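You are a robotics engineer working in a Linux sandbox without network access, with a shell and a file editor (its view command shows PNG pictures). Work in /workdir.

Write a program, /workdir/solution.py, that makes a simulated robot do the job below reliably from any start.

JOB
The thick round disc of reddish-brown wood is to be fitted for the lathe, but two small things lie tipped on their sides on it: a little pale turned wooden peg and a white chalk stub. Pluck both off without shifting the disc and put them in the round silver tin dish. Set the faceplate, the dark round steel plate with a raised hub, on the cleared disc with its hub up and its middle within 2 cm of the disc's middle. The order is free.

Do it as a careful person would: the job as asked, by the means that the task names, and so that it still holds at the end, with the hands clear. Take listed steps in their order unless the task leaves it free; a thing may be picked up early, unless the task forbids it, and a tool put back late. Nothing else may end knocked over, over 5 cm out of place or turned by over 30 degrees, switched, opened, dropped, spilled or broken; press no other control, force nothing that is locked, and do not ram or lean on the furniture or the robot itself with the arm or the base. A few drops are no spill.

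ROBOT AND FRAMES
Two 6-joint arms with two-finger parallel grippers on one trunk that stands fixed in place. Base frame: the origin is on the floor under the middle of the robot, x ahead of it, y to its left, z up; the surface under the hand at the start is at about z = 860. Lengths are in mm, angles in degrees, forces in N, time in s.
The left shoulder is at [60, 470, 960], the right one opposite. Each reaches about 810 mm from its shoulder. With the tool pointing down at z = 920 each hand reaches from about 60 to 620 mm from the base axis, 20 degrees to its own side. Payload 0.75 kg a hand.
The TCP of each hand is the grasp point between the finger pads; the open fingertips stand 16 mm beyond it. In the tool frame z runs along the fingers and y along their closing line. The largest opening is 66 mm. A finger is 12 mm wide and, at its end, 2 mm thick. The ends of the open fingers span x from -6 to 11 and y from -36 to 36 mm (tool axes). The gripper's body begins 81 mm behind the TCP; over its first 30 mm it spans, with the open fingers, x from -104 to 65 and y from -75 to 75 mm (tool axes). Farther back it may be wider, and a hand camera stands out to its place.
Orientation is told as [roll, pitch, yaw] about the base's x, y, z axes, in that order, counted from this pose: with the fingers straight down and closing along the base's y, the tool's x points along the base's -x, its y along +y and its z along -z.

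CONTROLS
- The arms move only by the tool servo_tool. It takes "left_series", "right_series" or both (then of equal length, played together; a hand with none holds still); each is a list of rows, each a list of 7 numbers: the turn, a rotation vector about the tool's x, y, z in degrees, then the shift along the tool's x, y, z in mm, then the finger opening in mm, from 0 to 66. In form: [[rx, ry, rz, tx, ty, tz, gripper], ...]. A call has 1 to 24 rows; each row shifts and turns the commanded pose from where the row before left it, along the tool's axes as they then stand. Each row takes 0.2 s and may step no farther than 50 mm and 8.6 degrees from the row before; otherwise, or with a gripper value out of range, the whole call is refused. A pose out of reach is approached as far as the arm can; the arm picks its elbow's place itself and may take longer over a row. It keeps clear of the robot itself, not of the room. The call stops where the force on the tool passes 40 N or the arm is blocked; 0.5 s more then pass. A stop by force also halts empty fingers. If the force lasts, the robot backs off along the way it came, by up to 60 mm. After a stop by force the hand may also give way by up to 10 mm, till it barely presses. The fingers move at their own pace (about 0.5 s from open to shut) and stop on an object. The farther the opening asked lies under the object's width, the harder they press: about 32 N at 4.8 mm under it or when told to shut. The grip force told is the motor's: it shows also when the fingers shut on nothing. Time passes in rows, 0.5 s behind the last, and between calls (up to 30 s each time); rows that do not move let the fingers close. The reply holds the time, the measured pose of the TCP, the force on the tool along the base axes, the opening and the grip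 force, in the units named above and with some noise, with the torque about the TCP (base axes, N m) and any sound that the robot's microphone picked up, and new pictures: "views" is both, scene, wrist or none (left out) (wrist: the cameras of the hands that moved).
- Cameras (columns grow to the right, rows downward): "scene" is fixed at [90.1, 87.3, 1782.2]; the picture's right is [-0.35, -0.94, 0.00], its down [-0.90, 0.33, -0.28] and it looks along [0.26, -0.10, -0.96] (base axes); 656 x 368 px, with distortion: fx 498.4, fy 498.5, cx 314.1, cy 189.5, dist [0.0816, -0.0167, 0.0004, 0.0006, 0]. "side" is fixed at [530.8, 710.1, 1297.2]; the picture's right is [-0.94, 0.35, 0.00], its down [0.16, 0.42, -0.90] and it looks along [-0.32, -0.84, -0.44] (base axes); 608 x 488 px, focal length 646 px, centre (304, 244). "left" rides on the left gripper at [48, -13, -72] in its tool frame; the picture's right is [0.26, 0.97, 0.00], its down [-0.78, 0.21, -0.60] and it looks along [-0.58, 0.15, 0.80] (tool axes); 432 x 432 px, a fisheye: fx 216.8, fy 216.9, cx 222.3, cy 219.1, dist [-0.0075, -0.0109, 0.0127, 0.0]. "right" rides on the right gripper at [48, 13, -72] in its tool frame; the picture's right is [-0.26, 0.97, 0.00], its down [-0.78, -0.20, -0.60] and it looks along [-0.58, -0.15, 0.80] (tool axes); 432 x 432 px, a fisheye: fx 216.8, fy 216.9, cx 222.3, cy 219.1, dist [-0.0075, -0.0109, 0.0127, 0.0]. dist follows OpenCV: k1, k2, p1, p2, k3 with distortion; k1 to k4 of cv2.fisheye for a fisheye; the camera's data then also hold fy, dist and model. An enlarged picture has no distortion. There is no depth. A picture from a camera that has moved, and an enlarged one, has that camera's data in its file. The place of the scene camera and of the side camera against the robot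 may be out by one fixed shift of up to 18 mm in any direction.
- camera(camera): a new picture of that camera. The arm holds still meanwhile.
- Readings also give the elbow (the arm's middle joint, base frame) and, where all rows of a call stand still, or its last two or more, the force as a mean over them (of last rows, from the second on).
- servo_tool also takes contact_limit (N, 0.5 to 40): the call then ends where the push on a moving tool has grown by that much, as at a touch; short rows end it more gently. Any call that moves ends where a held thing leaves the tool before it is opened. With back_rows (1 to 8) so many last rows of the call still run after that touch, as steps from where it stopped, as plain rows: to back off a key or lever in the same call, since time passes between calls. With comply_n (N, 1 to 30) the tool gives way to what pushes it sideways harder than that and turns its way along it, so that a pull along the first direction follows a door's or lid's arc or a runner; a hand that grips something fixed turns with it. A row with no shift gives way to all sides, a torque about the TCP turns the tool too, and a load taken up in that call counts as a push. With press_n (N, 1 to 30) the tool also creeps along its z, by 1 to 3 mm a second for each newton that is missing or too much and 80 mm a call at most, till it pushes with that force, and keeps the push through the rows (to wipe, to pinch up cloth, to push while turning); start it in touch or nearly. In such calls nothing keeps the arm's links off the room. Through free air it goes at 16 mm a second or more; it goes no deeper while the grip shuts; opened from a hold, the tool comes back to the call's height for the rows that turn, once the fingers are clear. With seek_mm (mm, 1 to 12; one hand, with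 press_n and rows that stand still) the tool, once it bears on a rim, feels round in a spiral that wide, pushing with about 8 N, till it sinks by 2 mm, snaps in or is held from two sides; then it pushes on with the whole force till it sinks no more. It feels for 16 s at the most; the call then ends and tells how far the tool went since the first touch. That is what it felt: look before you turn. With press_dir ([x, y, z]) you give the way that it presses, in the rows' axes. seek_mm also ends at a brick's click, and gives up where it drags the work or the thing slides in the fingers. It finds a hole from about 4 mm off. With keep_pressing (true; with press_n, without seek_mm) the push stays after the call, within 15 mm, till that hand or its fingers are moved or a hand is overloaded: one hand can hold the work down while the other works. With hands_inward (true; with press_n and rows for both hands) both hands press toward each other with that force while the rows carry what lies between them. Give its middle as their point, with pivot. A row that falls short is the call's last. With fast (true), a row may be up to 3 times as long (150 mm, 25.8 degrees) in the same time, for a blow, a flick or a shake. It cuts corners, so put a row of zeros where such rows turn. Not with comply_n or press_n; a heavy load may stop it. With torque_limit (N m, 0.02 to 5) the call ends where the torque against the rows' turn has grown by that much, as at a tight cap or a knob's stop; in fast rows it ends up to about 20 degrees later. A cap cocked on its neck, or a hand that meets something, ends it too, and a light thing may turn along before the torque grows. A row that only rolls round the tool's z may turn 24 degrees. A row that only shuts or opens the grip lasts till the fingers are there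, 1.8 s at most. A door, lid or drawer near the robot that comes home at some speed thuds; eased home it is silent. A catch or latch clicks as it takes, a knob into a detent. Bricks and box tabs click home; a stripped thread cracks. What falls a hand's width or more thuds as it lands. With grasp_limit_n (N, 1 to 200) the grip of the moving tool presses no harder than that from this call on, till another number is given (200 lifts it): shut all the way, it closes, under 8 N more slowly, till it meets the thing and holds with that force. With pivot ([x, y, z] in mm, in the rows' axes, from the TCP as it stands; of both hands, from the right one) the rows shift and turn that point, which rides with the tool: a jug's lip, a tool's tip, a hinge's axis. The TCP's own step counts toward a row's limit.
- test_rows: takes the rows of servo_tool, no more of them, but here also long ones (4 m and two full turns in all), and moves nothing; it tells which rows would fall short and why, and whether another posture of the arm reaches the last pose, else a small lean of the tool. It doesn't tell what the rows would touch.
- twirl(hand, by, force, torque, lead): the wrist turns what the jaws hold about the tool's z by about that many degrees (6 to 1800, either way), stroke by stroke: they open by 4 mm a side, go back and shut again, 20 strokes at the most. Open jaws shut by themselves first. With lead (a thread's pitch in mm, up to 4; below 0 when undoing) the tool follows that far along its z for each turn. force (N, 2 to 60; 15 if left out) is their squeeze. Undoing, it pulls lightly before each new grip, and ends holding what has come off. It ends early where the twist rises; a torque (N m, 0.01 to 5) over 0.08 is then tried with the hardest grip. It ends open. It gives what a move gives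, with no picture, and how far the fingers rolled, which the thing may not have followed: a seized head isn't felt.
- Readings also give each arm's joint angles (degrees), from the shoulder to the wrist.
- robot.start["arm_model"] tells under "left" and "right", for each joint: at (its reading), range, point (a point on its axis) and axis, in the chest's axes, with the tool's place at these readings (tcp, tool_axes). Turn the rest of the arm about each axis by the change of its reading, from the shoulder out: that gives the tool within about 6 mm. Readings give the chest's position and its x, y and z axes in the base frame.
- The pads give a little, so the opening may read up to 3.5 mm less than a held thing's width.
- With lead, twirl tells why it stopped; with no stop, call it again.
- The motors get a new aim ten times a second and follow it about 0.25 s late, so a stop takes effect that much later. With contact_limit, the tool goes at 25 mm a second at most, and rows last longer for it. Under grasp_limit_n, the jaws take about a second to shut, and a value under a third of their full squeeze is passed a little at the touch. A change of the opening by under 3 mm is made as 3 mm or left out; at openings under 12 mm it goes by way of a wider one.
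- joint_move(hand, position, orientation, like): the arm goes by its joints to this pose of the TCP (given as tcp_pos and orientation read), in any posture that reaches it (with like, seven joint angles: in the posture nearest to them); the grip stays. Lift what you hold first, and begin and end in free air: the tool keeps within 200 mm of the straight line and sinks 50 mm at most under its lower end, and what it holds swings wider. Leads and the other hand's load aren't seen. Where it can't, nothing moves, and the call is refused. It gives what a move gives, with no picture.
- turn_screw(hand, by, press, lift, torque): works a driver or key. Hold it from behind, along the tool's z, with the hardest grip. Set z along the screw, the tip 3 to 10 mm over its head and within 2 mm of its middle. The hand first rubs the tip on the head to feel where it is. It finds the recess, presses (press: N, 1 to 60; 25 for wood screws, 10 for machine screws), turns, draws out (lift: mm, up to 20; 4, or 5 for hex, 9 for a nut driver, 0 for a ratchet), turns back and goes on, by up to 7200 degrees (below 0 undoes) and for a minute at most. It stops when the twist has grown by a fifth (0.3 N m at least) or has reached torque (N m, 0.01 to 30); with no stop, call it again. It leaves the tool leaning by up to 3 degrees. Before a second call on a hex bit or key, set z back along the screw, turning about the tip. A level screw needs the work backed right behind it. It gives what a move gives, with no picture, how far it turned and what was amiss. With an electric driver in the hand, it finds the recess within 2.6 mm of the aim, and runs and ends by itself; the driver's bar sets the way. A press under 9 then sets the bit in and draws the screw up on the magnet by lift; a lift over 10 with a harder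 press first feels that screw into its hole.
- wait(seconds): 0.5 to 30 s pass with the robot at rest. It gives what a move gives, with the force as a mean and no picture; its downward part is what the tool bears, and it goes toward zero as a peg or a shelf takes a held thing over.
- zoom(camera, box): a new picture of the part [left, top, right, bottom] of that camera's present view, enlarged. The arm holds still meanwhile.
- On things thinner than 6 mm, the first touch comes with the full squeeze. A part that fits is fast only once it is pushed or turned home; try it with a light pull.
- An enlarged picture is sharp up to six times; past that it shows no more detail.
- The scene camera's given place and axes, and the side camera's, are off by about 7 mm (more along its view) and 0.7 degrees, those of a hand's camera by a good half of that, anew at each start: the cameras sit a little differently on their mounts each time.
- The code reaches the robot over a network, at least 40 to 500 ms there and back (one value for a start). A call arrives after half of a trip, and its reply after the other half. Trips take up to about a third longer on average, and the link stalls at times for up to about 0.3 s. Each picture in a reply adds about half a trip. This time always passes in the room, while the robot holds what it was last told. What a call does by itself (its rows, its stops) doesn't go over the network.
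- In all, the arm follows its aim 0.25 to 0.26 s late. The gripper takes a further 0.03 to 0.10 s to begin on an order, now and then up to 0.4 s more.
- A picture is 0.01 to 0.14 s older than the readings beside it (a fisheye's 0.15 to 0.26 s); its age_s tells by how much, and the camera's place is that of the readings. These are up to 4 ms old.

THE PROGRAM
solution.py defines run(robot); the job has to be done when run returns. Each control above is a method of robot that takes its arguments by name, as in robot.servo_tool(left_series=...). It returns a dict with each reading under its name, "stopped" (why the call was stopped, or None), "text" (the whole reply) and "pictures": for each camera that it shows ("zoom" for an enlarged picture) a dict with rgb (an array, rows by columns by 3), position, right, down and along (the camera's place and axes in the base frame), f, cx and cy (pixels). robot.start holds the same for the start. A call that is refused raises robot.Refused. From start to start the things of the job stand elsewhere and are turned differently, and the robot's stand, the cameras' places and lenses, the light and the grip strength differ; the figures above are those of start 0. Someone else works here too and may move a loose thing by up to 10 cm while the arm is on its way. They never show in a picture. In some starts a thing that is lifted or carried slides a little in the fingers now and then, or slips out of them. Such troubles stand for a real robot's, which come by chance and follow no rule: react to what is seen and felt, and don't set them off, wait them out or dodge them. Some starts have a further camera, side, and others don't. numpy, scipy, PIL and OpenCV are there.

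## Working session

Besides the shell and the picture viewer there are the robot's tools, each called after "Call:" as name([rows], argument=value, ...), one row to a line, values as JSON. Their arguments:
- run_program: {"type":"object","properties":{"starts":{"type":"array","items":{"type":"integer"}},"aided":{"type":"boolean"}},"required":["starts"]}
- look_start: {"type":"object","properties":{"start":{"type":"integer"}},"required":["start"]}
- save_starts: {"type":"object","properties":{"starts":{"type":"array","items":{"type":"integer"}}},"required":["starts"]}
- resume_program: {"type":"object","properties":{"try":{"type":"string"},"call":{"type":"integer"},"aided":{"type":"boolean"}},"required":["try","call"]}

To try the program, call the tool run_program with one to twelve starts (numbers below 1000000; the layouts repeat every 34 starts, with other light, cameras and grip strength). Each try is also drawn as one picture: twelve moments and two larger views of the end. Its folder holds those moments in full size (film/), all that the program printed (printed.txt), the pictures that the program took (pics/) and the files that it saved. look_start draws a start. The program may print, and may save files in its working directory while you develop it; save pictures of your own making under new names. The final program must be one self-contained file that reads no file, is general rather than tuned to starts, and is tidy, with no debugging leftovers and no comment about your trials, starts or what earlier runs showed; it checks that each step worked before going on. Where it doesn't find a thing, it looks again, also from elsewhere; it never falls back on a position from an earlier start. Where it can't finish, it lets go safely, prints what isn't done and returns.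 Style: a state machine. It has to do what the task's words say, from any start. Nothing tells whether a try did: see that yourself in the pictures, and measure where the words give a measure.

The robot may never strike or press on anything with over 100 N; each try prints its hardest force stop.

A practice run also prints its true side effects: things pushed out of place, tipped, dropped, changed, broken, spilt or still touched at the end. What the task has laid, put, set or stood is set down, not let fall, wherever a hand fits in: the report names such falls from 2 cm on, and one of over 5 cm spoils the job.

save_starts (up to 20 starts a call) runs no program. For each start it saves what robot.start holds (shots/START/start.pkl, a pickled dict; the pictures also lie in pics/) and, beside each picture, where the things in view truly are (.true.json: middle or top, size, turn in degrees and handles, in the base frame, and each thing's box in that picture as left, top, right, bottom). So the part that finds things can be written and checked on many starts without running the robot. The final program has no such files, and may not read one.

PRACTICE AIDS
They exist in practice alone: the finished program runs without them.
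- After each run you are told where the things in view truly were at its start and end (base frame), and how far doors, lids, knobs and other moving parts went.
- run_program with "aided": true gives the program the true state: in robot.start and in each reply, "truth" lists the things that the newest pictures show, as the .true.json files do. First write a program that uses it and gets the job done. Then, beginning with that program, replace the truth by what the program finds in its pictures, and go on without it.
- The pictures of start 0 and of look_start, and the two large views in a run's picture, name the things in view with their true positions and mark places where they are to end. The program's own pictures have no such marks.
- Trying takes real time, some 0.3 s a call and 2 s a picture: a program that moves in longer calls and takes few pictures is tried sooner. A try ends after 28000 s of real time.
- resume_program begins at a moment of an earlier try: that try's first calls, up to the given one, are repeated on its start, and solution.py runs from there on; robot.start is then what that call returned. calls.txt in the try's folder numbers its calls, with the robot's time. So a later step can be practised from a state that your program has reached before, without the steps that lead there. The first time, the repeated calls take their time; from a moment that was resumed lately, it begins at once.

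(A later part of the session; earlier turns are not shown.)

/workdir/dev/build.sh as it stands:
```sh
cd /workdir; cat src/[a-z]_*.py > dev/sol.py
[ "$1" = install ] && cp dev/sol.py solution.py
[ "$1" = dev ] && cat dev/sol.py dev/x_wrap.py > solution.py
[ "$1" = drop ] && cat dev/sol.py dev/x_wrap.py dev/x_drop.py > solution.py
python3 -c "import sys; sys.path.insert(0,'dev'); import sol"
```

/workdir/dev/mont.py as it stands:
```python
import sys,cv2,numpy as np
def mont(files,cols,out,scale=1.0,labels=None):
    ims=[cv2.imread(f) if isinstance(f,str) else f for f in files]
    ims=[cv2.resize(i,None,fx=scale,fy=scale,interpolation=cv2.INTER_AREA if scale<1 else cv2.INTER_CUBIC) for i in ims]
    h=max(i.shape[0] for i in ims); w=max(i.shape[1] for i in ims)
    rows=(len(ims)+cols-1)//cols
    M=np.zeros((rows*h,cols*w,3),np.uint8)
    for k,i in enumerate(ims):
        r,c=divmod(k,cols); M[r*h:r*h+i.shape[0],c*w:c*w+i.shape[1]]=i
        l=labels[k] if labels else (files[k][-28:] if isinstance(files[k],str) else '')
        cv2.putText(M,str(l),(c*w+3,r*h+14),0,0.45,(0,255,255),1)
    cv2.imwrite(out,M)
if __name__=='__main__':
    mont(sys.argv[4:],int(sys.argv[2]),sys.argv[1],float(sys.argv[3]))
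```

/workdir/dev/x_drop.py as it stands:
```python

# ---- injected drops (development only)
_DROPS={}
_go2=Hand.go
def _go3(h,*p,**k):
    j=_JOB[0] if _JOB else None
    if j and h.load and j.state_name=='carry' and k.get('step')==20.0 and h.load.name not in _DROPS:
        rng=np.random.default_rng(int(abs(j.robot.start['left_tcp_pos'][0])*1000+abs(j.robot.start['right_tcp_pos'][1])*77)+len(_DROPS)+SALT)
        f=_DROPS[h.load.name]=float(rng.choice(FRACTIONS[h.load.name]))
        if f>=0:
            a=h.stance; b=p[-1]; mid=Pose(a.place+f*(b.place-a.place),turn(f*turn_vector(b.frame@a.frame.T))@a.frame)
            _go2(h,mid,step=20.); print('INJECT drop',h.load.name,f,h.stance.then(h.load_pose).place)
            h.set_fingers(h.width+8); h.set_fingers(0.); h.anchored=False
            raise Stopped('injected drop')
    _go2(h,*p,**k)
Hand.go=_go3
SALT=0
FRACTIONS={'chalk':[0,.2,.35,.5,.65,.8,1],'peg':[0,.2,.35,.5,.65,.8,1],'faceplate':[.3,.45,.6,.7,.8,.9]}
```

Call:
run_program(starts=[100,101,102,103,104,105,106,107,108,109,110,111])

```text
start 100: the program ran to its end; ended at 128 s after 78 calls; force stops 0; side effects: none; picture: runs/017_start100/film.png
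truly, at the start (base frame, mm): small turned peg middle [400.0, -51.0, 922.0], turned -90.0 degrees; tin dish middle [383.0, -295.0, 878.0], turned -51.0 degrees; chalk stub middle [335.0, -50.0, 920.0], turned -90.0 degrees; lathe faceplate middle [304.0, 252.0, 874.0], turned 100.0 degrees; cherry bowl blank middle [370.0, -50.0, 885.0], turned -90.0 degrees; cherry blank middle [605.0, -205.0, 880.0], turned -3.0 degrees; pencil middle [600.0, -280.0, 864.0], turned -5.0 degrees; maple blank middle [600.0, -130.0, 880.0], turned 2.0 degrees; sliding caliper middle [564.0, -430.0, 863.0], turned 90.0 degrees; speed dial middle [532.0, 344.0, 967.0], turned to 0.0 degrees (shut 0.0, open 270.0); caliper slider middle [556.0, -491.0, 864.0], slid to -0.0 (shut 0.0, open 120.0); half-inch copper pipe middle [615.0, -445.0, 868.0], turned -89.0 degrees; steel awl shaft middle [669.0, -420.0, 862.0], turned 0.0 degrees; copper ferrule middle [720.0, -310.0, 867.0], turned -90.0 degrees; copper ferrule middle [760.0, -210.0, 933.0], turned -90.0 degrees
truly, at the end (base frame, mm): small turned peg middle [392.0, -300.0, 888.0], turned -77.0 degrees; tin dish middle [383.0, -295.0, 878.0], turned -50.0 degrees; chalk stub middle [366.0, -302.0, 874.0], turned -88.0 degrees; lathe faceplate middle [371.0, -52.0, 924.0], turned 54.0 degrees; cherry bowl blank middle [370.0, -50.0, 885.0], turned -90.0 degrees; caliper slider middle [556.0, -491.0, 864.0], slid to -0.0 (shut 0.0, open 120.0); sliding caliper middle [564.0, -430.0, 863.0], turned 90.0 degrees; half-inch copper pipe middle [615.0, -445.0, 868.0], turned -89.0 degrees; pencil middle [600.0, -280.0, 864.0], turned -5.0 degrees
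truly, parts that move: speed dial turns from 0 (shut) to 270 (open) degrees: 0 at the start, 0 to 0 on the way, 0 at the end; caliper slider slides from 0 (shut) to 120 (open) mm: -0 at the start, -0 to -0 on the way, -0 at the end; tool rest base lever turns from 0 (shut) to 60 (open) degrees: -0 at the start, -0 to -0 on the way, -0 at the end; tailstock screw handwheel turns from 0 (shut) to 360 (open) degrees: -0 at the start, -0 to -0 on the way, -0 at the end; lathe switch turns from -16 (shut) to 16 (open) degrees: -16 at the start, -16 to -16 on the way, -16 at the end; tailstock slides from 0 (shut) to 200 (open) mm: 0 at the start, 0 to 0 on the way, 0 at the end; tool rest post lever turns from 0 (shut) to 70 (open) degrees: 0 at the start, 0 to 0 on the way, 0 at the end; tool rest base slides from 0 (shut) to 30 (open) mm: 0 at the start, 0 to 0 on the way, 0 at the end

start 101: the program ran to its end; ended at 193 s after 122 calls; force stops 0; side effects: faceplate tipped; picture: runs/017_start101/film.png
truly, at the start (base frame, mm): small turned peg middle [400.0, 49.0, 922.0], turned -90.0 degrees; tin dish middle [406.0, -105.0, 878.0], turned 126.0 degrees; chalk stub middle [335.0, 50.0, 920.0], turned -90.0 degrees; lathe faceplate middle [340.0, 286.0, 874.0], turned -160.0 degrees; cherry bowl blank middle [370.0, 50.0, 885.0], turned -90.0 degrees; speed dial middle [532.0, 444.0, 967.0], turned to 0.0 degrees (shut 0.0, open 270.0); maple blank middle [600.0, -30.0, 880.0], turned 2.0 degrees; cherry blank middle [605.0, -105.0, 880.0], turned -3.0 degrees; pencil middle [600.0, -180.0, 864.0], turned -5.0 degrees; lathe switch middle [538.0, 491.0, 965.0], turned to -16.0 degrees (shut -16.0, open 16.0); spindle gouge middle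 [711.0, 187.0, 877.0], turned -1.0 degrees; parting tool middle [711.0, 119.0, 877.0], turned 1.0 degrees
truly, at the end (base frame, mm): small turned peg middle [411.0, -114.0, 888.0], turned -111.0 degrees; tin dish middle [406.0, -105.0, 878.0], turned 126.0 degrees; chalk stub middle [391.0, -106.0, 874.0], turned -91.0 degrees; lathe faceplate middle [278.0, 31.0, 900.0], turned 85.0 degrees; cherry bowl blank middle [371.0, 49.0, 885.0], turned -90.0 degrees; lathe switch middle [538.0, 491.0, 965.0], turned to -16.0 degrees (shut -16.0, open 16.0); speed dial middle [532.0, 444.0, 967.0], turned to 0.0 degrees (shut 0.0, open 270.0); caliper slider middle [555.0, -391.0, 864.0], slid to -0.0 (shut 0.0, open 120.0); sliding caliper middle [564.0, -330.0, 863.0], turned 90.0 degrees; tailstock screw handwheel middle [650.0, 560.0, 1129.0], turned to -0.0 degrees (shut 0.0, open 360.0); clump of shavings before the tailstock middle [558.0, 628.0, 869.0], turned -90.0 degrees; tailstock middle [655.0, 666.0, 1068.0], slid to 0.0 (shut 0.0, open 200.0); half-inch copper pipe middle [615.0, -345.0, 868.0], turned -89.0 degrees; clump of shavings on the lathe bed by the tailstoc middle [619.0, 759.0, 1014.0], turned -90.0 degrees
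truly, parts that move: speed dial turns from 0 (shut) to 270 (open) degrees: 0 at the start, 0 to 0 on the way, 0 at the end; lathe switch turns from -16 (shut) to 16 (open) degrees: -16 at the start, -16 to -16 on the way, -16 at the end; caliper slider slides from 0 (shut) to 120 (open) mm: -0 at the start, -0 to -0 on the way, -0 at the end; tailstock slides from 0 (shut) to 200 (open) mm: 0 at the start, 0 to 0 on the way, 0 at the end; tailstock screw handwheel turns from 0 (shut) to 360 (open) degrees: -0 at the start, -0 to -0 on the way, -0 at the end; tool rest base lever turns from 0 (shut) to 60 (open) degrees: -0 at the start, -0 to -0 on the way, -0 at the end; tool rest post lever turns from 0 (shut) to 70 (open) degrees: 0 at the start, 0 to 0 on the way, 0 at the end; tool rest turns from -60 (shut) to 60 (open) degrees: -0 at the start, -0 to -0 on the way, -0 at the end
In state reach: the faceplate has moved
In state reach: the faceplate has moved
In state carry: stopped in row 10 (left hand): the held thing left the tool; the commanded pose is now the measured one
The faceplate is nowhere to be seen.
Not done: the faceplate was not seen in its place at the disc.

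start 102: the program ran to its end; ended at 129 s after 83 calls; force stops 0; side effects: none; picture: runs/017_start102/film.png
truly, at the start (base frame, mm): small turned peg middle [400.0, -51.0, 922.0], turned -90.0 degrees; tin dish middle [324.0, -197.0, 878.0], turned 4.0 degrees; chalk stub middle [335.0, -50.0, 920.0], turned -90.0 degrees; lathe faceplate middle [458.0, 252.0, 874.0], turned 26.0 degrees; cherry bowl blank middle [370.0, -50.0, 885.0], turned -90.0 degrees; speed dial middle [532.0, 344.0, 967.0], turned to 0.0 degrees (shut 0.0, open 270.0); maple blank middle [600.0, -130.0, 880.0], turned 2.0 degrees; cherry blank middle [605.0, -205.0, 880.0], turned -3.0 degrees; lathe switch middle [538.0, 391.0, 965.0], turned to -16.0 degrees (shut -16.0, open 16.0); pencil middle [600.0, -280.0, 864.0], turned -5.0 degrees
truly, at the end (base frame, mm): small turned peg middle [329.0, -206.0, 888.0], turned -111.0 degrees; tin dish middle [324.0, -197.0, 878.0], turned 4.0 degrees; chalk stub middle [310.0, -194.0, 874.0], turned -91.0 degrees; lathe faceplate middle [371.0, -50.0, 924.0], turned -24.0 degrees; cherry bowl blank middle [370.0, -50.0, 885.0], turned -90.0 degrees; lathe switch middle [538.0, 391.0, 965.0], turned to -16.0 degrees (shut -16.0, open 16.0); speed dial middle [532.0, 344.0, 967.0], turned to 0.0 degrees (shut 0.0, open 270.0); clump of shavings before the tailstock middle [558.0, 528.0, 869.0], turned -90.0 degrees; caliper slider middle [555.0, -491.0, 864.0], slid to -0.0 (shut 0.0, open 120.0); sliding caliper middle [564.0, -430.0, 863.0], turned 90.0 degrees; half-inch copper pipe middle [615.0, -445.0, 868.0], turned -89.0 degrees; pencil middle [600.0, -280.0, 864.0], turned -5.0 degrees
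truly, parts that move: speed dial turns from 0 (shut) to 270 (open) degrees: 0 at the start, 0 to 0 on the way, 0 at the end; lathe switch turns from -16 (shut) to 16 (open) degrees: -16 at the start, -16 to -16 on the way, -16 at the end; caliper slider slides from 0 (shut) to 120 (open) mm: -0 at the start, -0 to -0 on the way, -0 at the end; tailstock screw handwheel turns from 0 (shut) to 360 (open) degrees: -0 at the start, -0 to -0 on the way, -0 at the end; tool rest base lever turns from 0 (shut) to 60 (open) degrees: -0 at the start, -0 to -0 on the way, -0 at the end; tool rest post lever turns from 0 (shut) to 70 (open) degrees: 0 at the start, 0 to 0 on the way, 0 at the end; tool rest turns from -60 (shut) to 60 (open) degrees: -0 at the start, -0 to -0 on the way, -0 at the end; tailstock slides from 0 (shut) to 200 (open) mm: 0 at the start, 0 to 0 on the way, 0 at the end
In state reach: the faceplate has moved

start 103: the program ran to its end; ended at 131 s after 78 calls; force stops 0; side effects: none; picture: runs/017_start103/film.png
truly, at the start (base frame, mm): small turned peg middle [450.0, -1.0, 922.0], turned -90.0 degrees; tin dish middle [393.0, -237.0, 878.0], turned -162.0 degrees; chalk stub middle [385.0, 0.0, 920.0], turned -90.0 degrees; lathe faceplate middle [498.0, 136.0, 874.0], turned 103.0 degrees; cherry bowl blank middle [420.0, 0.0, 885.0], turned -90.0 degrees; cherry blank middle [655.0, -155.0, 880.0], turned -3.0 degrees; maple blank middle [650.0, -80.0, 880.0], turned 2.0 degrees; pencil middle [650.0, -230.0, 864.0], turned -5.0 degrees; speed dial middle [582.0, 394.0, 967.0], turned to 0.0 degrees (shut 0.0, open 270.0)
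truly, at the end (base frame, mm): small turned peg middle [398.0, -244.0, 888.0], turned -100.0 degrees; tin dish middle [391.0, -236.0, 878.0], turned -160.0 degrees; chalk stub middle [377.0, -235.0, 874.0], turned -90.0 degrees; lathe faceplate middle [422.0, -2.0, 924.0], turned 65.0 degrees; cherry bowl blank middle [420.0, 0.0, 885.0], turned -90.0 degrees; lathe switch middle [588.0, 441.0, 965.0], turned to -16.0 degrees (shut -16.0, open 16.0); speed dial middle [582.0, 394.0, 967.0], turned to 0.0 degrees (shut 0.0, open 270.0); caliper slider middle [605.0, -441.0, 864.0], slid to -0.0 (shut 0.0, open 120.0); clump of shavings before the tailstock middle [608.0, 578.0, 869.0], turned -90.0 degrees; sliding caliper middle [614.0, -380.0, 863.0], turned 90.0 degrees
truly, parts that move: speed dial turns from 0 (shut) to 270 (open) degrees: 0 at the start, 0 to 0 on the way, 0 at the end; caliper slider slides from 0 (shut) to 120 (open) mm: -0 at the start, -0 to -0 on the way, -0 at the end; lathe switch turns from -16 (shut) to 16 (open) degrees: -16 at the start, -16 to -16 on the way, -16 at the end; tool rest base lever turns from 0 (shut) to 60 (open) degrees: -0 at the start, -0 to -0 on the way, -0 at the end; tailstock screw handwheel turns from 0 (shut) to 360 (open) degrees: -0 at the start, -0 to -0 on the way, -0 at the end; tailstock slides from 0 (shut) to 200 (open) mm: 0 at the start, 0 to 0 on the way, 0 at the end; tool rest post lever turns from 0 (shut) to 70 (open) degrees: 0 at the start, 0 to 0 on the way, 0 at the end; tool rest turns from -60 (shut) to 60 (open) degrees: -0 at the start, -0 to -0 on the way, -0 at the end

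start 104: the program ran to its end; ended at 139 s after 78 calls; force stops 0; side effects: none; picture: runs/017_start104/film.png
truly, at the start (base frame, mm): small turned peg middle [400.0, -51.0, 922.0], turned -90.0 degrees; tin dish middle [368.0, -205.0, 878.0], turned -111.0 degrees; chalk stub middle [335.0, -50.0, 920.0], turned -90.0 degrees; lathe faceplate middle [265.0, 223.0, 874.0], turned -17.0 degrees; cherry bowl blank middle [370.0, -50.0, 885.0], turned -90.0 degrees; maple blank middle [600.0, -130.0, 880.0], turned 2.0 degrees; cherry blank middle [605.0, -205.0, 880.0], turned -3.0 degrees; pencil middle [600.0, -280.0, 864.0], turned -5.0 degrees; speed dial middle [532.0, 344.0, 967.0], turned to 0.0 degrees (shut 0.0, open 270.0); lathe switch middle [537.0, 392.0, 965.0], turned to -16.0 degrees (shut -16.0, open 16.0); sliding caliper middle [564.0, -430.0, 863.0], turned 90.0 degrees; spindle gouge middle [711.0, 87.0, 877.0], turned -1.0 degrees
truly, at the end (base frame, mm): small turned peg middle [378.0, -211.0, 888.0], turned -80.0 degrees; tin dish middle [368.0, -205.0, 878.0], turned -111.0 degrees; chalk stub middle [354.0, -209.0, 874.0], turned -78.0 degrees; lathe faceplate middle [370.0, -52.0, 924.0], turned -58.0 degrees; cherry bowl blank middle [370.0, -50.0, 885.0], turned -90.0 degrees; lathe switch middle [537.0, 392.0, 965.0], turned to -16.0 degrees (shut -16.0, open 16.0); speed dial middle [532.0, 344.0, 967.0], turned to 0.0 degrees (shut 0.0, open 270.0); tool rest base lever middle [554.0, 689.0, 1000.0], turned to -0.0 degrees (shut 0.0, open 60.0); tool rest post lever middle [587.0, 676.0, 1060.0], turned to 0.0 degrees (shut 0.0, open 70.0); clump of shavings before the tailstock middle [558.0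, 528.0, 869.0], turned -90.0 degrees; caliper slider middle [556.0, -491.0, 864.0], slid to -0.0 (shut 0.0, open 120.0); sliding caliper middle [564.0, -430.0, 863.0], turned 90.0 degrees; tailstock screw handwheel middle [649.0, 460.0, 1129.0], turned to -0.0 degrees (shut 0.0, open 360.0); clump of shavings on the lathe bed by the tailstoc middle [619.0, 659.0, 1014.0], turned -90.0 degrees; tool rest middle [601.0, 704.0, 1104.0], turned to -0.0 degrees (shut -60.0, open 60.0); tailstock middle [655.0, 567.0, 1068.0], slid to 0.0 (shut 0.0, open 200.0)
truly, parts that move: speed dial turns from 0 (shut) to 270 (open) degrees: 0 at the start, 0 to 0 on the way, 0 at the end; lathe switch turns from -16 (shut) to 16 (open) degrees: -16 at the start, -16 to -16 on the way, -16 at the end; caliper slider slides from 0 (shut) to 120 (open) mm: -0 at the start, -0 to -0 on the way, -0 at the end; tool rest base lever turns from 0 (shut) to 60 (open) degrees: -0 at the start, -0 to -0 on the way, -0 at the end; tool rest post lever turns from 0 (shut) to 70 (open) degrees: 0 at the start, 0 to 0 on the way, 0 at the end; tailstock screw handwheel turns from 0 (shut) to 360 (open) degrees: -0 at the start, -0 to -0 on the way, -0 at the end; tool rest turns from -60 (shut) to 60 (open) degrees: -0 at the start, -0 to -0 on the way, -0 at the end; tailstock slides from 0 (shut) to 200 (open) mm: 0 at the start, 0 to 0 on the way, 0 at the end

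start 105: the program ran to its end; ended at 322 s after 165 calls; force stops 0; side effects: none; picture: runs/017_start105/film.png
truly, at the start (base frame, mm): small turned peg middle [400.0, 99.0, 922.0], turned -90.0 degrees; tin dish middle [378.0, -211.0, 878.0], turned 79.0 degrees; chalk stub middle [335.0, 100.0, 920.0], turned -90.0 degrees; lathe faceplate middle [442.0, 382.0, 874.0], turned 18.0 degrees; cherry bowl blank middle [370.0, 100.0, 885.0], turned -90.0 degrees; speed dial middle [532.0, 494.0, 967.0], turned to 0.0 degrees (shut 0.0, open 270.0); lathe switch middle [537.0, 542.0, 965.0], turned to -16.0 degrees (shut -16.0, open 16.0); maple blank middle [600.0, 20.0, 880.0], turned 2.0 degrees; cherry blank middle [605.0, -55.0, 880.0], turned -3.0 degrees; pencil middle [600.0, -130.0, 864.0], turned -5.0 degrees; spindle gouge middle [711.0, 237.0, 877.0], turned -1.0 degrees; tailstock screw handwheel middle [649.0, 610.0, 1129.0], turned to -0.0 degrees (shut 0.0, open 360.0); sliding caliper middle [564.0, -280.0, 863.0], turned 90.0 degrees
truly, at the end (base frame, mm): small turned peg middle [389.0, -214.0, 888.0], turned -72.0 degrees; tin dish middle [378.0, -211.0, 878.0], turned 79.0 degrees; chalk stub middle [363.0, -223.0, 874.0], turned -86.0 degrees; lathe faceplate middle [369.0, 99.0, 924.0], turned -25.0 degrees; cherry bowl blank middle [370.0, 100.0, 885.0], turned -90.0 degrees; speed dial middle [532.0, 494.0, 967.0], turned to 0.0 degrees (shut 0.0, open 270.0); lathe switch middle [537.0, 542.0, 965.0], turned to -16.0 degrees (shut -16.0, open 16.0); tailstock screw handwheel middle [649.0, 610.0, 1129.0], turned to -0.0 degrees (shut 0.0, open 360.0); caliper slider middle [556.0, -341.0, 864.0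], slid to -0.0 (shut 0.0, open 120.0); clump of shavings before the tailstock middle [558.0, 678.0, 869.0], turned -90.0 degrees; sliding caliper middle [564.0, -280.0, 863.0], turned 90.0 degrees; tailstock middle [655.0, 717.0, 1068.0], slid to 0.0 (shut 0.0, open 200.0); tool rest base lever middle [554.0, 839.0, 1000.0], turned to -0.0 degrees (shut 0.0, open 60.0)
truly, parts that move: speed dial turns from 0 (shut) to 270 (open) degrees: 0 at the start, 0 to 0 on the way, 0 at the end; lathe switch turns from -16 (shut) to 16 (open) degrees: -16 at the start, -16 to -16 on the way, -16 at the end; tailstock screw handwheel turns from 0 (shut) to 360 (open) degrees: -0 at the start, -0 to -0 on the way, -0 at the end; tailstock slides from 0 (shut) to 200 (open) mm: 0 at the start, 0 to 0 on the way, 0 at the end; tool rest base lever turns from 0 (shut) to 60 (open) degrees: -0 at the start, -0 to -0 on the way, -0 at the end; caliper slider slides from 0 (shut) to 120 (open) mm: -0 at the start, -0 to -0 on the way, -0 at the end; tool rest post lever turns from 0 (shut) to 70 (open) degrees: 0 at the start, 0 to 0 on the way, 0 at the end
In state reach: the peg is not seen where it was expected
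In state reach: the peg is not seen where it was expected
In state reach: the peg has moved
In state reach: the peg is not seen where it was expected
In state reach: the peg is not seen where it was expected
In state reach: the peg is not seen where it was expected
In state reach: the peg has moved
In state reach: the peg is not seen where it was expected

start 106: the program ran to its end; ended at 151 s after 78 calls; force stops 0; side effects: none; picture: runs/017_start106/film.png
truly, at the start (base frame, mm): small turned peg middle [450.0, -1.0, 922.0], turned -90.0 degrees; tin dish middle [342.0, -234.0, 878.0], turned -139.0 degrees; chalk stub middle [385.0, 0.0, 920.0], turned -90.0 degrees; lathe faceplate middle [342.0, 289.0, 874.0], turned 126.0 degrees; cherry bowl blank middle [420.0, 0.0, 885.0], turned -90.0 degrees; speed dial middle [582.0, 394.0, 967.0], turned to 0.0 degrees (shut 0.0, open 270.0); lathe switch middle [588.0, 441.0, 965.0], turned to -16.0 degrees (shut -16.0, open 16.0); maple blank middle [650.0, -80.0, 880.0], turned 2.0 degrees; cherry blank middle [655.0, -155.0, 880.0], turned -3.0 degrees
truly, at the end (base frame, mm): small turned peg middle [351.0, -239.0, 888.0], turned -83.0 degrees; tin dish middle [342.0, -234.0, 878.0], turned -139.0 degrees; chalk stub middle [326.0, -240.0, 874.0], turned -87.0 degrees; lathe faceplate middle [423.0, -1.0, 924.0], turned 89.0 degrees; cherry bowl blank middle [422.0, 1.0, 885.0], turned -90.0 degrees; lathe switch middle [588.0, 441.0, 965.0], turned to -16.0 degrees (shut -16.0, open 16.0); speed dial middle [582.0, 394.0, 967.0], turned to 0.0 degrees (shut 0.0, open 270.0); caliper slider middle [605.0, -441.0, 864.0], slid to -0.0 (shut 0.0, open 120.0); clump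 of shavings before the tailstock middle [608.0, 578.0, 869.0], turned -90.0 degrees; sliding caliper middle [614.0, -380.0, 863.0], turned 90.0 degrees; tool rest base lever middle [604.0, 739.0, 1000.0], turned to -0.0 degrees (shut 0.0, open 60.0); tailstock screw handwheel middle [700.0, 510.0, 1129.0], turned to -0.0 degrees (shut 0.0, open 360.0); tailstock middle [705.0, 616.0, 1068.0], slid to 0.0 (shut 0.0, open 200.0); clump of shavings on the lathe bed by the tailstoc middle [669.0, 709.0, 1014.0], turned -90.0 degrees
truly, parts that move: speed dial turns from 0 (shut) to 270 (open) degrees: 0 at the start, 0 to 0 on the way, 0 at the end; lathe switch turns from -16 (shut) to 16 (open) degrees: -16 at the start, -16 to -16 on the way, -16 at the end; tool rest base lever turns from 0 (shut) to 60 (open) degrees: -0 at the start, -0 to -0 on the way, -0 at the end; tailstock screw handwheel turns from 0 (shut) to 360 (open) degrees: -0 at the start, -0 to -0 on the way, -0 at the end; tailstock slides from 0 (shut) to 200 (open) mm: 0 at the start, 0 to 0 on the way, 0 at the end; tool rest post lever turns from 0 (shut) to 70 (open) degrees: 0 at the start, 0 to 0 on the way, 0 at the end; caliper slider slides from 0 (shut) to 120 (open) mm: -0 at the start, -0 to -0 on the way, -0 at the end

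start 107: the program ran to its end; ended at 165 s after 96 calls; force stops 0; side effects: none; picture: runs/017_start107/film.png
truly, at the start (base frame, mm): small turned peg middle [400.0, -1.0, 922.0], turned -90.0 degrees; tin dish middle [378.0, -167.0, 878.0], turned -176.0 degrees; chalk stub middle [335.0, 0.0, 920.0], turned -90.0 degrees; lathe faceplate middle [290.0, 306.0, 874.0], turned -108.0 degrees; cherry bowl blank middle [370.0, 0.0, 885.0], turned -90.0 degrees; maple blank middle [600.0, -80.0, 880.0], turned 2.0 degrees; cherry blank middle [605.0, -155.0, 880.0], turned -3.0 degrees; speed dial middle [532.0, 394.0, 967.0], turned to 0.0 degrees (shut 0.0, open 270.0); pencil middle [600.0, -230.0, 864.0], turned -5.0 degrees; lathe switch middle [538.0, 441.0, 965.0], turned to -16.0 degrees (shut -16.0, open 16.0)
truly, at the end (base frame, mm): small turned peg middle [385.0, -174.0, 888.0], turned -89.0 degrees; tin dish middle [377.0, -167.0, 878.0], turned -176.0 degrees; chalk stub middle [363.0, -171.0, 874.0], turned -87.0 degrees; lathe faceplate middle [369.0, 0.0, 924.0], turned -162.0 degrees; cherry bowl blank middle [370.0, 0.0, 885.0], turned -90.0 degrees; lathe switch middle [538.0, 441.0, 965.0], turned to -16.0 degrees (shut -16.0, open 16.0); speed dial middle [532.0, 394.0, 967.0], turned to 0.0 degrees (shut 0.0, open 270.0); caliper slider middle [555.0, -441.0, 864.0], slid to -0.0 (shut 0.0, open 120.0); clump of shavings before the tailstock middle [558.0, 578.0, 869.0], turned -90.0 degrees; sliding caliper middle [564.0, -380.0, 863.0], turned 90.0 degrees; tailstock screw handwheel middle [650.0, 510.0, 1129.0], turned to -0.0 degrees (shut 0.0, open 360.0); tool rest base lever middle [554.0,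 739.0, 1000.0], turned to -0.0 degrees (shut 0.0, open 60.0); tailstock middle [655.0, 616.0, 1068.0], slid to 0.0 (shut 0.0, open 200.0); clump of shavings on the lathe bed by the tailstoc middle [619.0, 709.0, 1014.0], turned -90.0 degrees; half-inch copper pipe middle [615.0, -395.0, 868.0], turned -89.0 degrees; tool rest base middle [628.0, 759.0, 1029.0], slid to 0.0 (shut 0.0, open 30.0)
truly, parts that move: speed dial turns from 0 (shut) to 270 (open) degrees: 0 at the start, 0 to 0 on the way, 0 at the end; lathe switch turns from -16 (shut) to 16 (open) degrees: -16 at the start, -16 to -16 on the way, -16 at the end; caliper slider slides from 0 (shut) to 120 (open) mm: -0 at the start, -0 to -0 on the way, -0 at the end; tailstock screw handwheel turns from 0 (shut) to 360 (open) degrees: -0 at the start, -0 to -0 on the way, -0 at the end; tool rest base lever turns from 0 (shut) to 60 (open) degrees: -0 at the start, -0 to -0 on the way, -0 at the end; tailstock slides from 0 (shut) to 200 (open) mm: 0 at the start, 0 to 0 on the way, 0 at the end; tool rest base slides from 0 (shut) to 30 (open) mm: 0 at the start, 0 to 0 on the way, 0 at the end; tool rest post lever turns from 0 (shut) to 70 (open) degrees: 0 at the start, 0 to 0 on the way, 0 at the end
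In state carry: stopped in row 7 (left hand): the held thing left the tool; the commanded pose is now the measured one

start 108: the program ran to its end; ended at 126 s after 78 calls; force stops 0; side effects: none; picture: runs/017_start108/film.png
truly, at the start (base frame, mm): small turned peg middle [450.0, -51.0, 922.0], turned -90.0 degrees; tin dish middle [395.0, -286.0, 878.0], turned 110.0 degrees; chalk stub middle [385.0, -50.0, 920.0], turned -90.0 degrees; lathe faceplate middle [487.0, 167.0, 874.0], turned -143.0 degrees; cherry bowl blank middle [420.0, -50.0, 885.0], turned -90.0 degrees; speed dial middle [582.0, 344.0, 967.0], turned to 0.0 degrees (shut 0.0, open 270.0); cherry blank middle [655.0, -205.0, 880.0], turned -3.0 degrees; lathe switch middle [588.0, 391.0, 965.0], turned to -16.0 degrees (shut -16.0, open 16.0); maple blank middle [650.0, -130.0, 880.0], turned 2.0 degrees; pencil middle [650.0, -280.0, 864.0], turned -5.0 degrees
truly, at the end (base frame, mm): small turned peg middle [399.0, -295.0, 888.0], turned -106.0 degrees; tin dish middle [394.0, -287.0, 878.0], turned 110.0 degrees; chalk stub middle [379.0, -283.0, 874.0], turned -98.0 degrees; lathe faceplate middle [419.0, -51.0, 924.0], turned 173.0 degrees; cherry bowl blank middle [420.0, -50.0, 885.0], turned -90.0 degrees; lathe switch middle [588.0, 391.0, 965.0], turned to -16.0 degrees (shut -16.0, open 16.0); speed dial middle [582.0, 344.0, 967.0], turned to 0.0 degrees (shut 0.0, open 270.0); clump of shavings before the tailstock middle [608.0, 528.0, 869.0], turned -90.0 degrees; caliper slider middle [605.0, -491.0, 864.0], slid to -0.0 (shut 0.0, open 120.0); sliding caliper middle [614.0, -430.0, 863.0], turned 90.0 degrees; half-inch copper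 pipe middle [665.0, -445.0, 868.0], turned -89.0 degrees
truly, parts that move: speed dial turns from 0 (shut) to 270 (open) degrees: 0 at the start, 0 to 0 on the way, 0 at the end; lathe switch turns from -16 (shut) to 16 (open) degrees: -16 at the start, -16 to -16 on the way, -16 at the end; tailstock slides from 0 (shut) to 200 (open) mm: 0 at the start, 0 to 0 on the way, 0 at the end; tool rest post lever turns from 0 (shut) to 70 (open) degrees: 0 at the start, 0 to 0 on the way, 0 at the end; tool rest turns from -60 (shut) to 60 (open) degrees: -0 at the start, -0 to -0 on the way, -0 at the end; tool rest base lever turns from 0 (shut) to 60 (open) degrees: -0 at the start, -0 to -0 on the way, -0 at the end; caliper slider slides from 0 (shut) to 120 (open) mm: -0 at the start, -0 to -0 on the way, -0 at the end; tailstock screw handwheel turns from 0 (shut) to 360 (open) degrees: -0 at the start, -0 to -0 on the way, -0 at the end

start 109: the program ran to its end; ended at 140 s after 78 calls; force stops 0; side effects: none; picture: runs/017_start109/film.png
truly, at the start (base frame, mm): small turned peg middle [400.0, 49.0, 922.0], turned -90.0 degrees; tin dish middle [410.0, -110.0, 878.0], turned 151.0 degrees; chalk stub middle [335.0, 50.0, 920.0], turned -90.0 degrees; lathe faceplate middle [289.0, 332.0, 874.0], turned 146.0 degrees; cherry bowl blank middle [370.0, 50.0, 885.0], turned -90.0 degrees; speed dial middle [532.0, 444.0, 967.0], turned to 0.0 degrees (shut 0.0, open 270.0); lathe switch middle [538.0, 491.0, 965.0], turned to -16.0 degrees (shut -16.0, open 16.0); maple blank middle [600.0, -30.0, 880.0], turned 2.0 degrees; spindle gouge middle [711.0, 187.0, 877.0], turned -1.0 degrees; cherry blank middle [605.0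, -105.0, 880.0], turned -3.0 degrees; pencil middle [600.0, -180.0, 864.0], turned -5.0 degrees; parting tool middle [711.0, 119.0, 877.0], turned 1.0 degrees; roughing gouge middle [711.0, 255.0, 877.0], turned 2.0 degrees; tailstock screw handwheel middle [650.0, 560.0, 1129.0], turned to -0.0 degrees (shut 0.0, open 360.0)
truly, at the end (base frame, mm): small turned peg middle [417.0, -118.0, 888.0], turned -98.0 degrees; tin dish middle [410.0, -110.0, 878.0], turned 151.0 degrees; chalk stub middle [396.0, -110.0, 874.0], turned -92.0 degrees; lathe faceplate middle [371.0, 48.0, 924.0], turned 102.0 degrees; cherry bowl blank middle [370.0, 50.0, 885.0], turned -90.0 degrees; speed dial middle [532.0, 444.0, 967.0], turned to 0.0 degrees (shut 0.0, open 270.0); lathe switch middle [538.0, 491.0, 965.0], turned to -16.0 degrees (shut -16.0, open 16.0); caliper slider middle [555.0, -391.0, 864.0], slid to -0.0 (shut 0.0, open 120.0); tailstock screw handwheel middle [650.0, 560.0, 1129.0], turned to -0.0 degrees (shut 0.0, open 360.0); clump of shavings before the tailstock middle [558.0, 628.0, 869.0], turned -90.0 degrees; sliding caliper middle [564.0, -330.0, 863.0], turned 90.0 degrees; tailstock middle [655.0, 666.0, 1068.0], slid to 0.0 (shut 0.0, open 200.0); half-inch copper pipe middle [615.0, -345.0, 868.0], turned -89.0 degrees
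truly, parts that move: speed dial turns from 0 (shut) to 270 (open) degrees: 0 at the start, 0 to 0 on the way, 0 at the end; lathe switch turns from -16 (shut) to 16 (open) degrees: -16 at the start, -16 to -16 on the way, -16 at the end; tailstock screw handwheel turns from 0 (shut) to 360 (open) degrees: -0 at the start, -0 to -0 on the way, -0 at the end; caliper slider slides from 0 (shut) to 120 (open) mm: -0 at the start, -0 to -0 on the way, -0 at the end; tailstock slides from 0 (shut) to 200 (open) mm: 0 at the start, 0 to 0 on the way, 0 at the end; tool rest base lever turns from 0 (shut) to 60 (open) degrees: -0 at the start, -0 to -0 on the way, -0 at the end; tool rest post lever turns from 0 (shut) to 70 (open) degrees: 0 at the start, 0 to 0 on the way, 0 at the end

start 110: the program ran to its end; ended at 211 s after 103 calls; force stops 0; side effects: none; picture: runs/017_start110/film.png
truly, at the start (base frame, mm): small turned peg middle [400.0, -1.0, 922.0], turned -90.0 degrees; tin dish middle [423.0, -276.0, 878.0], turned 147.0 degrees; chalk stub middle [335.0, 0.0, 920.0], turned -90.0 degrees; lathe faceplate middle [419.0, 299.0, 874.0], turned -179.0 degrees; cherry bowl blank middle [370.0, 0.0, 885.0], turned -90.0 degrees; speed dial middle [532.0, 394.0, 967.0], turned to 0.0 degrees (shut 0.0, open 270.0); lathe switch middle [538.0, 441.0, 965.0], turned to -16.0 degrees (shut -16.0, open 16.0); maple blank middle [600.0, -80.0, 880.0], turned 2.0 degrees; cherry blank middle [605.0, -155.0, 880.0], turned -3.0 degrees; spindle gouge middle [711.0, 137.0, 877.0], turned -1.0 degrees; pencil middle [600.0, -230.0, 864.0], turned -5.0 degrees; parting tool middle [711.0, 69.0, 877.0], turned 1.0 degrees
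truly, at the end (base frame, mm): small turned peg middle [428.0, -283.0, 888.0], turned -97.0 degrees; tin dish middle [423.0, -276.0, 878.0], turned 147.0 degrees; chalk stub middle [407.0, -275.0, 874.0], turned -86.0 degrees; lathe faceplate middle [367.0, -1.0, 924.0], turned 124.0 degrees; cherry bowl blank middle [370.0, 0.0, 885.0], turned -90.0 degrees; lathe switch middle [538.0, 441.0, 965.0], turned to -16.0 degrees (shut -16.0, open 16.0); speed dial middle [532.0, 394.0, 967.0], turned to 0.0 degrees (shut 0.0, open 270.0); caliper slider middle [555.0, -441.0, 864.0], slid to -0.0 (shut 0.0, open 120.0); clump of shavings before the tailstock middle [558.0, 578.0, 869.0], turned -90.0 degrees; sliding caliper middle [564.0, -380.0, 863.0], turned 90.0 degrees; tool rest base lever middle [554.0, 739.0, 1000.0], turned to -0.0 degrees (shut 0.0, open 60.0); tailstock screw handwheel middle [650.0, 510.0, 1129.0], turned to -0.0 degrees (shut 0.0, open 360.0); tool rest post lever middle [587.0, 726.0, 1060.0], turned to 0.0 degrees (shut 0.0, open 70.0); tailstock middle [655.0, 616.0, 1068.0], slid to 0.0 (shut 0.0, open 200.0); clump of shavings on the lathe bed by the tailstoc middle [619.0, 709.0, 1014.0], turned -90.0 degrees; tool rest middle [601.0, 754.0, 1104.0], turned to -0.0 degrees (shut -60.0, open 60.0)
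truly, parts that move: speed dial turns from 0 (shut) to 270 (open) degrees: 0 at the start, 0 to 0 on the way, 0 at the end; lathe switch turns from -16 (shut) to 16 (open) degrees: -16 at the start, -16 to -16 on the way, -16 at the end; caliper slider slides from 0 (shut) to 120 (open) mm: -0 at the start, -0 to -0 on the way, -0 at the end; tailstock screw handwheel turns from 0 (shut) to 360 (open) degrees: -0 at the start, -0 to -0 on the way, -0 at the end; tool rest base lever turns from 0 (shut) to 60 (open) degrees: -0 at the start, -0 to -0 on the way, -0 at the end; tool rest post lever turns from 0 (shut) to 70 (open) degrees: 0 at the start, 0 to 0 on the way, 0 at the end; tailstock slides from 0 (shut) to 200 (open) mm: 0 at the start, 0 to 0 on the way, 0 at the end; tool rest turns from -60 (shut) to 60 (open) degrees: -0 at the start, -0 to -0 on the way, -0 at the end
In state reach: the faceplate has moved
In state carry: stopped in row 6 (left hand): the held thing left the tool; the commanded pose is now the measured one

start 111: the program ran to its end; ended at 136 s after 78 calls; force stops 0; side effects: none; picture: runs/017_start111/film.png
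truly, at the start (base frame, mm): small turned peg middle [400.0, -1.0, 922.0], turned -90.0 degrees; tin dish middle [321.0, -155.0, 878.0], turned 118.0 degrees; chalk stub middle [335.0, 0.0, 920.0], turned -90.0 degrees; lathe faceplate middle [370.0, 229.0, 874.0], turned -3.0 degrees; cherry bowl blank middle [370.0, 0.0, 885.0], turned -90.0 degrees; maple blank middle [600.0, -80.0, 880.0], turned 2.0 degrees; cherry blank middle [605.0, -155.0, 880.0], turned -3.0 degrees; speed dial middle [532.0, 394.0, 967.0], turned to 0.0 degrees (shut 0.0, open 270.0); pencil middle [600.0, -230.0, 864.0], turned -5.0 degrees; lathe switch middle [538.0, 441.0, 965.0], turned to -16.0 degrees (shut -16.0, open 16.0)
truly, at the end (base frame, mm): small turned peg middle [330.0, -161.0, 888.0], turned -85.0 degrees; tin dish middle [321.0, -155.0, 878.0], turned 118.0 degrees; chalk stub middle [305.0, -158.0, 874.0], turned -89.0 degrees; lathe faceplate middle [369.0, 0.0, 924.0], turned -53.0 degrees; cherry bowl blank middle [370.0, 0.0, 885.0], turned -90.0 degrees; lathe switch middle [538.0, 441.0, 965.0], turned to -16.0 degrees (shut -16.0, open 16.0); speed dial middle [532.0, 394.0, 967.0], turned to 0.0 degrees (shut 0.0, open 270.0); caliper slider middle [555.0, -441.0, 864.0], slid to -0.0 (shut 0.0, open 120.0); clump of shavings before the tailstock middle [558.0, 578.0, 869.0], turned -90.0 degrees; tailstock screw handwheel middle [650.0, 510.0, 1129.0], turned to -0.0 degrees (shut 0.0, open 360.0); sliding caliper middle [564.0, -380.0, 863.0], turned 90.0 degrees; tool rest base lever middle [554.0, 739.0, 1000.0], turned to -0.0 degrees (shut 0.0, open 60.0); tailstock middle [655.0, 616.0, 1068.0], slid to 0.0 (shut 0.0, open 200.0); half-inch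 copper pipe middle [615.0, -395.0, 868.0], turned -89.0 degrees; tailstock lever middle [716.0, 594.0, 1045.0], turned to -0.0 degrees (shut 0.0, open 60.0); clump of shavings before the tool rest middle [545.0, 788.0, 868.0], turned -90.0 degrees
truly, parts that move: speed dial turns from 0 (shut) to 270 (open) degrees: 0 at the start, 0 to 0 on the way, 0 at the end; lathe switch turns from -16 (shut) to 16 (open) degrees: -16 at the start, -16 to -16 on the way, -16 at the end; tool rest base lever turns from 0 (shut) to 60 (open) degrees: -0 at the start, -0 to -0 on the way, -0 at the end; tailstock screw handwheel turns from 0 (shut) to 360 (open) degrees: -0 at the start, -0 to -0 on the way, -0 at the end; tailstock slides from 0 (shut) to 200 (open) mm: 0 at the start, 0 to 0 on the way, 0 at the end; tailstock lever turns from 0 (shut) to 60 (open) degrees: -0 at the start, -0 to -0 on the way, -0 at the end; tool rest post lever turns from 0 (shut) to 70 (open) degrees: 0 at the start, 0 to 0 on the way, 0 at the end; tool rest turns from -60 (shut) to 60 (open) degrees: -0 at the start, -0 to -0 on the way, -0 at the end
```

View /workdir/runs/017_start101/film.png

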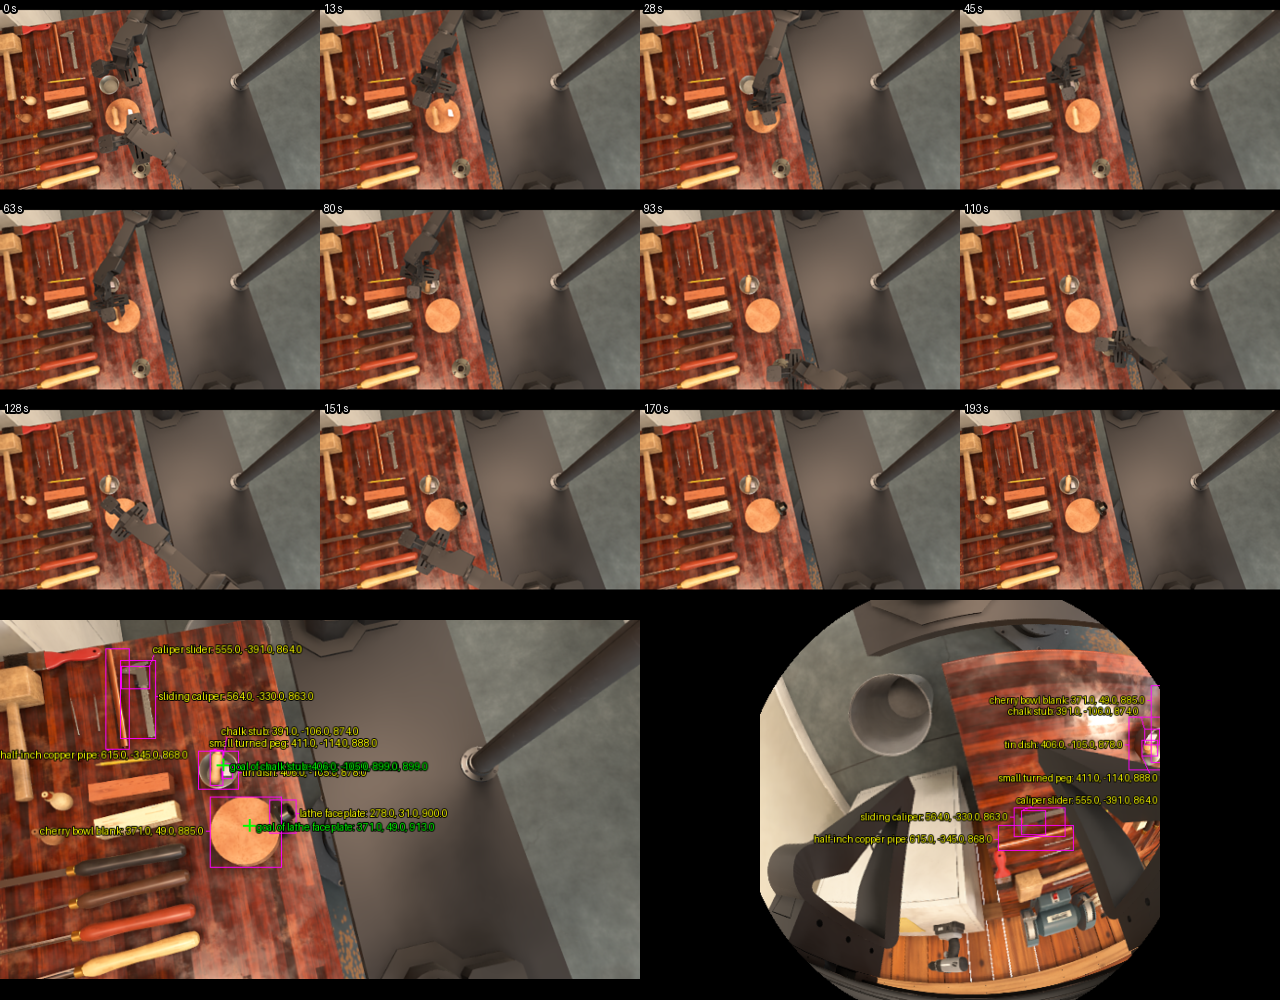

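```bash
cd /workdir; cp solution.py dev/sol_v3.py; sed -n 52,90p runs/017_start101/calls.txt | tr '\n' ';'; ls runs/017_start101/pics | tr '\n' ' '; echo; ls runs/017_start105/pics | tr '\n' ' '
```

```text
52 81.4 s servo_tool;53 82.2 s servo_tool;54 84.9 s servo_tool;55 87.9 s servo_tool;56 90.3 s servo_tool;57 91.0 s servo_tool;58 93.0 s servo_tool;59 93.8 s servo_tool;60 95.0 s servo_tool;61 97.0 s servo_tool;62 98.1 s servo_tool;63 99.7 s servo_tool;64 100.5 s servo_tool;65 101.7 s servo_tool;66 103.7 s servo_tool;67 104.9 s servo_tool;68 106.5 s servo_tool;69 107.2 s servo_tool;70 109.1 s servo_tool;71 109.9 s servo_tool;72 111.6 s servo_tool;73 113.0 s servo_tool;74 113.7 s servo_tool;75 115.7 s servo_tool;76 117.7 s servo_tool;77 120.9 s servo_tool;78 121.8 s servo_tool;79 123.0 s servo_tool;80 125.0 s servo_tool;81 126.2 s servo_tool;82 127.0 s joint_move;83 128.4 s servo_tool;84 129.1 s servo_tool;85 131.4 s servo_tool;86 132.2 s servo_tool;87 134.4 s servo_tool;88 135.2 s servo_tool;89 137.6 s servo_tool;90 138.3 s servo_tool;000_left.json 000_left.png 000_right.json 000_right.png 000_scene.json 000_scene.png 000_side.json 000_side.png 006_scene.json 006_scene.png 007_zoom.json 007_zoom.png 008_zoom.json 008_zoom.png 009_zoom.json 009_zoom.png 012_right.json 012_right.png 014_right.json 014_right.png 017_right.json 017_right.png 020_right.json 020_right.png 025_right.json 025_right.png 028_right.json 028_right.png 032_right.json 032_right.png 037_right.json 037_right.png 041_right.json 041_right.png 043_right.json 043_right.png 046_right.json 046_right.png 049_right.json 049_right.png 055_right.json 055_right.png 057_right.json 057_right.png 061_right.json 061_right.png 066_right.json 066_right.png 071_left.json 071_left.png 074_left.json 074_left.png 080_left.json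 080_left.png 086_left.json 086_left.png 088_left.json 088_left.png 092_left.json 092_left.png 105_left.json 105_left.png 107_left.json 107_left.png 109_left.json 109_left.png 112_left.json 112_left.png 114_left.json 114_left.png 117_left.json 117_left.png 119_left.json 119_left.png 121_left.json 121_left.png 124_left.json 124_left.png 126_left.json 126_left.png 129_left.json 129_left.png 131_left.json 131_left.png 133_left.json 133_left.png 137_right.json 137_right.png 139_right.json 139_right.png 142_right.json 142_right.png 144_right.json 144_right.png 146_right.json 146_right.png 149_right.json 149_right.png 
000_left.json 000_left.png 000_right.json 000_right.png 000_scene.json 000_scene.png 000_side.json 000_side.png 006_scene.json 006_scene.png 007_zoom.json 007_zoom.png 008_zoom.json 008_zoom.png 009_zoom.json 009_zoom.png 012_right.json 012_right.png 014_right.json 014_right.png 017_right.json 017_right.png 021_right.json 021_right.png 026_right.json 026_right.png 029_right.json 029_right.png 032_right.json 032_right.png 037_right.json 037_right.png 041_right.json 041_right.png 044_right.json 044_right.png 047_right.json 047_right.png 055_left.json 055_left.png 059_right.json 059_right.png 061_right.json 061_right.png 064_right.json 064_right.png 072_left.json 072_left.png 076_right.json 076_right.png 078_right.json 078_right.png 081_right.json 081_right.png 087_right.json 087_right.png 093_left.json 093_left.png 097_right.json 097_right.png 100_right.json 100_right.png 102_right.json 102_right.png 109_left.json 109_left.png 113_right.json 113_right.png 115_right.json 115_right.png 118_right.json 118_right.png 125_left.json 125_left.png 129_right.json 129_right.png 131_right.json 131_right.png 133_right.json 133_right.png 139_right.json 139_right.png 145_left.json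 145_left.png 148_right.json 148_right.png 151_right.json 151_right.png 153_right.json 153_right.png 156_right.json 156_right.png 161_right.json 161_right.png 163_right.json 163_right.png 166_right.json 166_right.png 170_right.json 170_right.png 176_left.json 176_left.png 178_left.json 178_left.png 180_left.json 180_left.png 184_left.json 184_left.png 188_left.json 188_left.png 190_left.json 190_left.png 194_left.json 194_left.png 198_left.json 198_left.png 
```

```bash
cd /workdir; sh dev/build.sh dev; p=runs/017_start105/pics; python3 dev/mont.py dev/m.png 4 .85 $p/0{41,44,47,55,61,64,78,81}_*.png; p=runs/017_start101/pics; python3 dev/mont.py dev/m2.png 4 .85 $p/{086,088,092,105,107,109,112,114}_*.png
```

```text
(no output)
```

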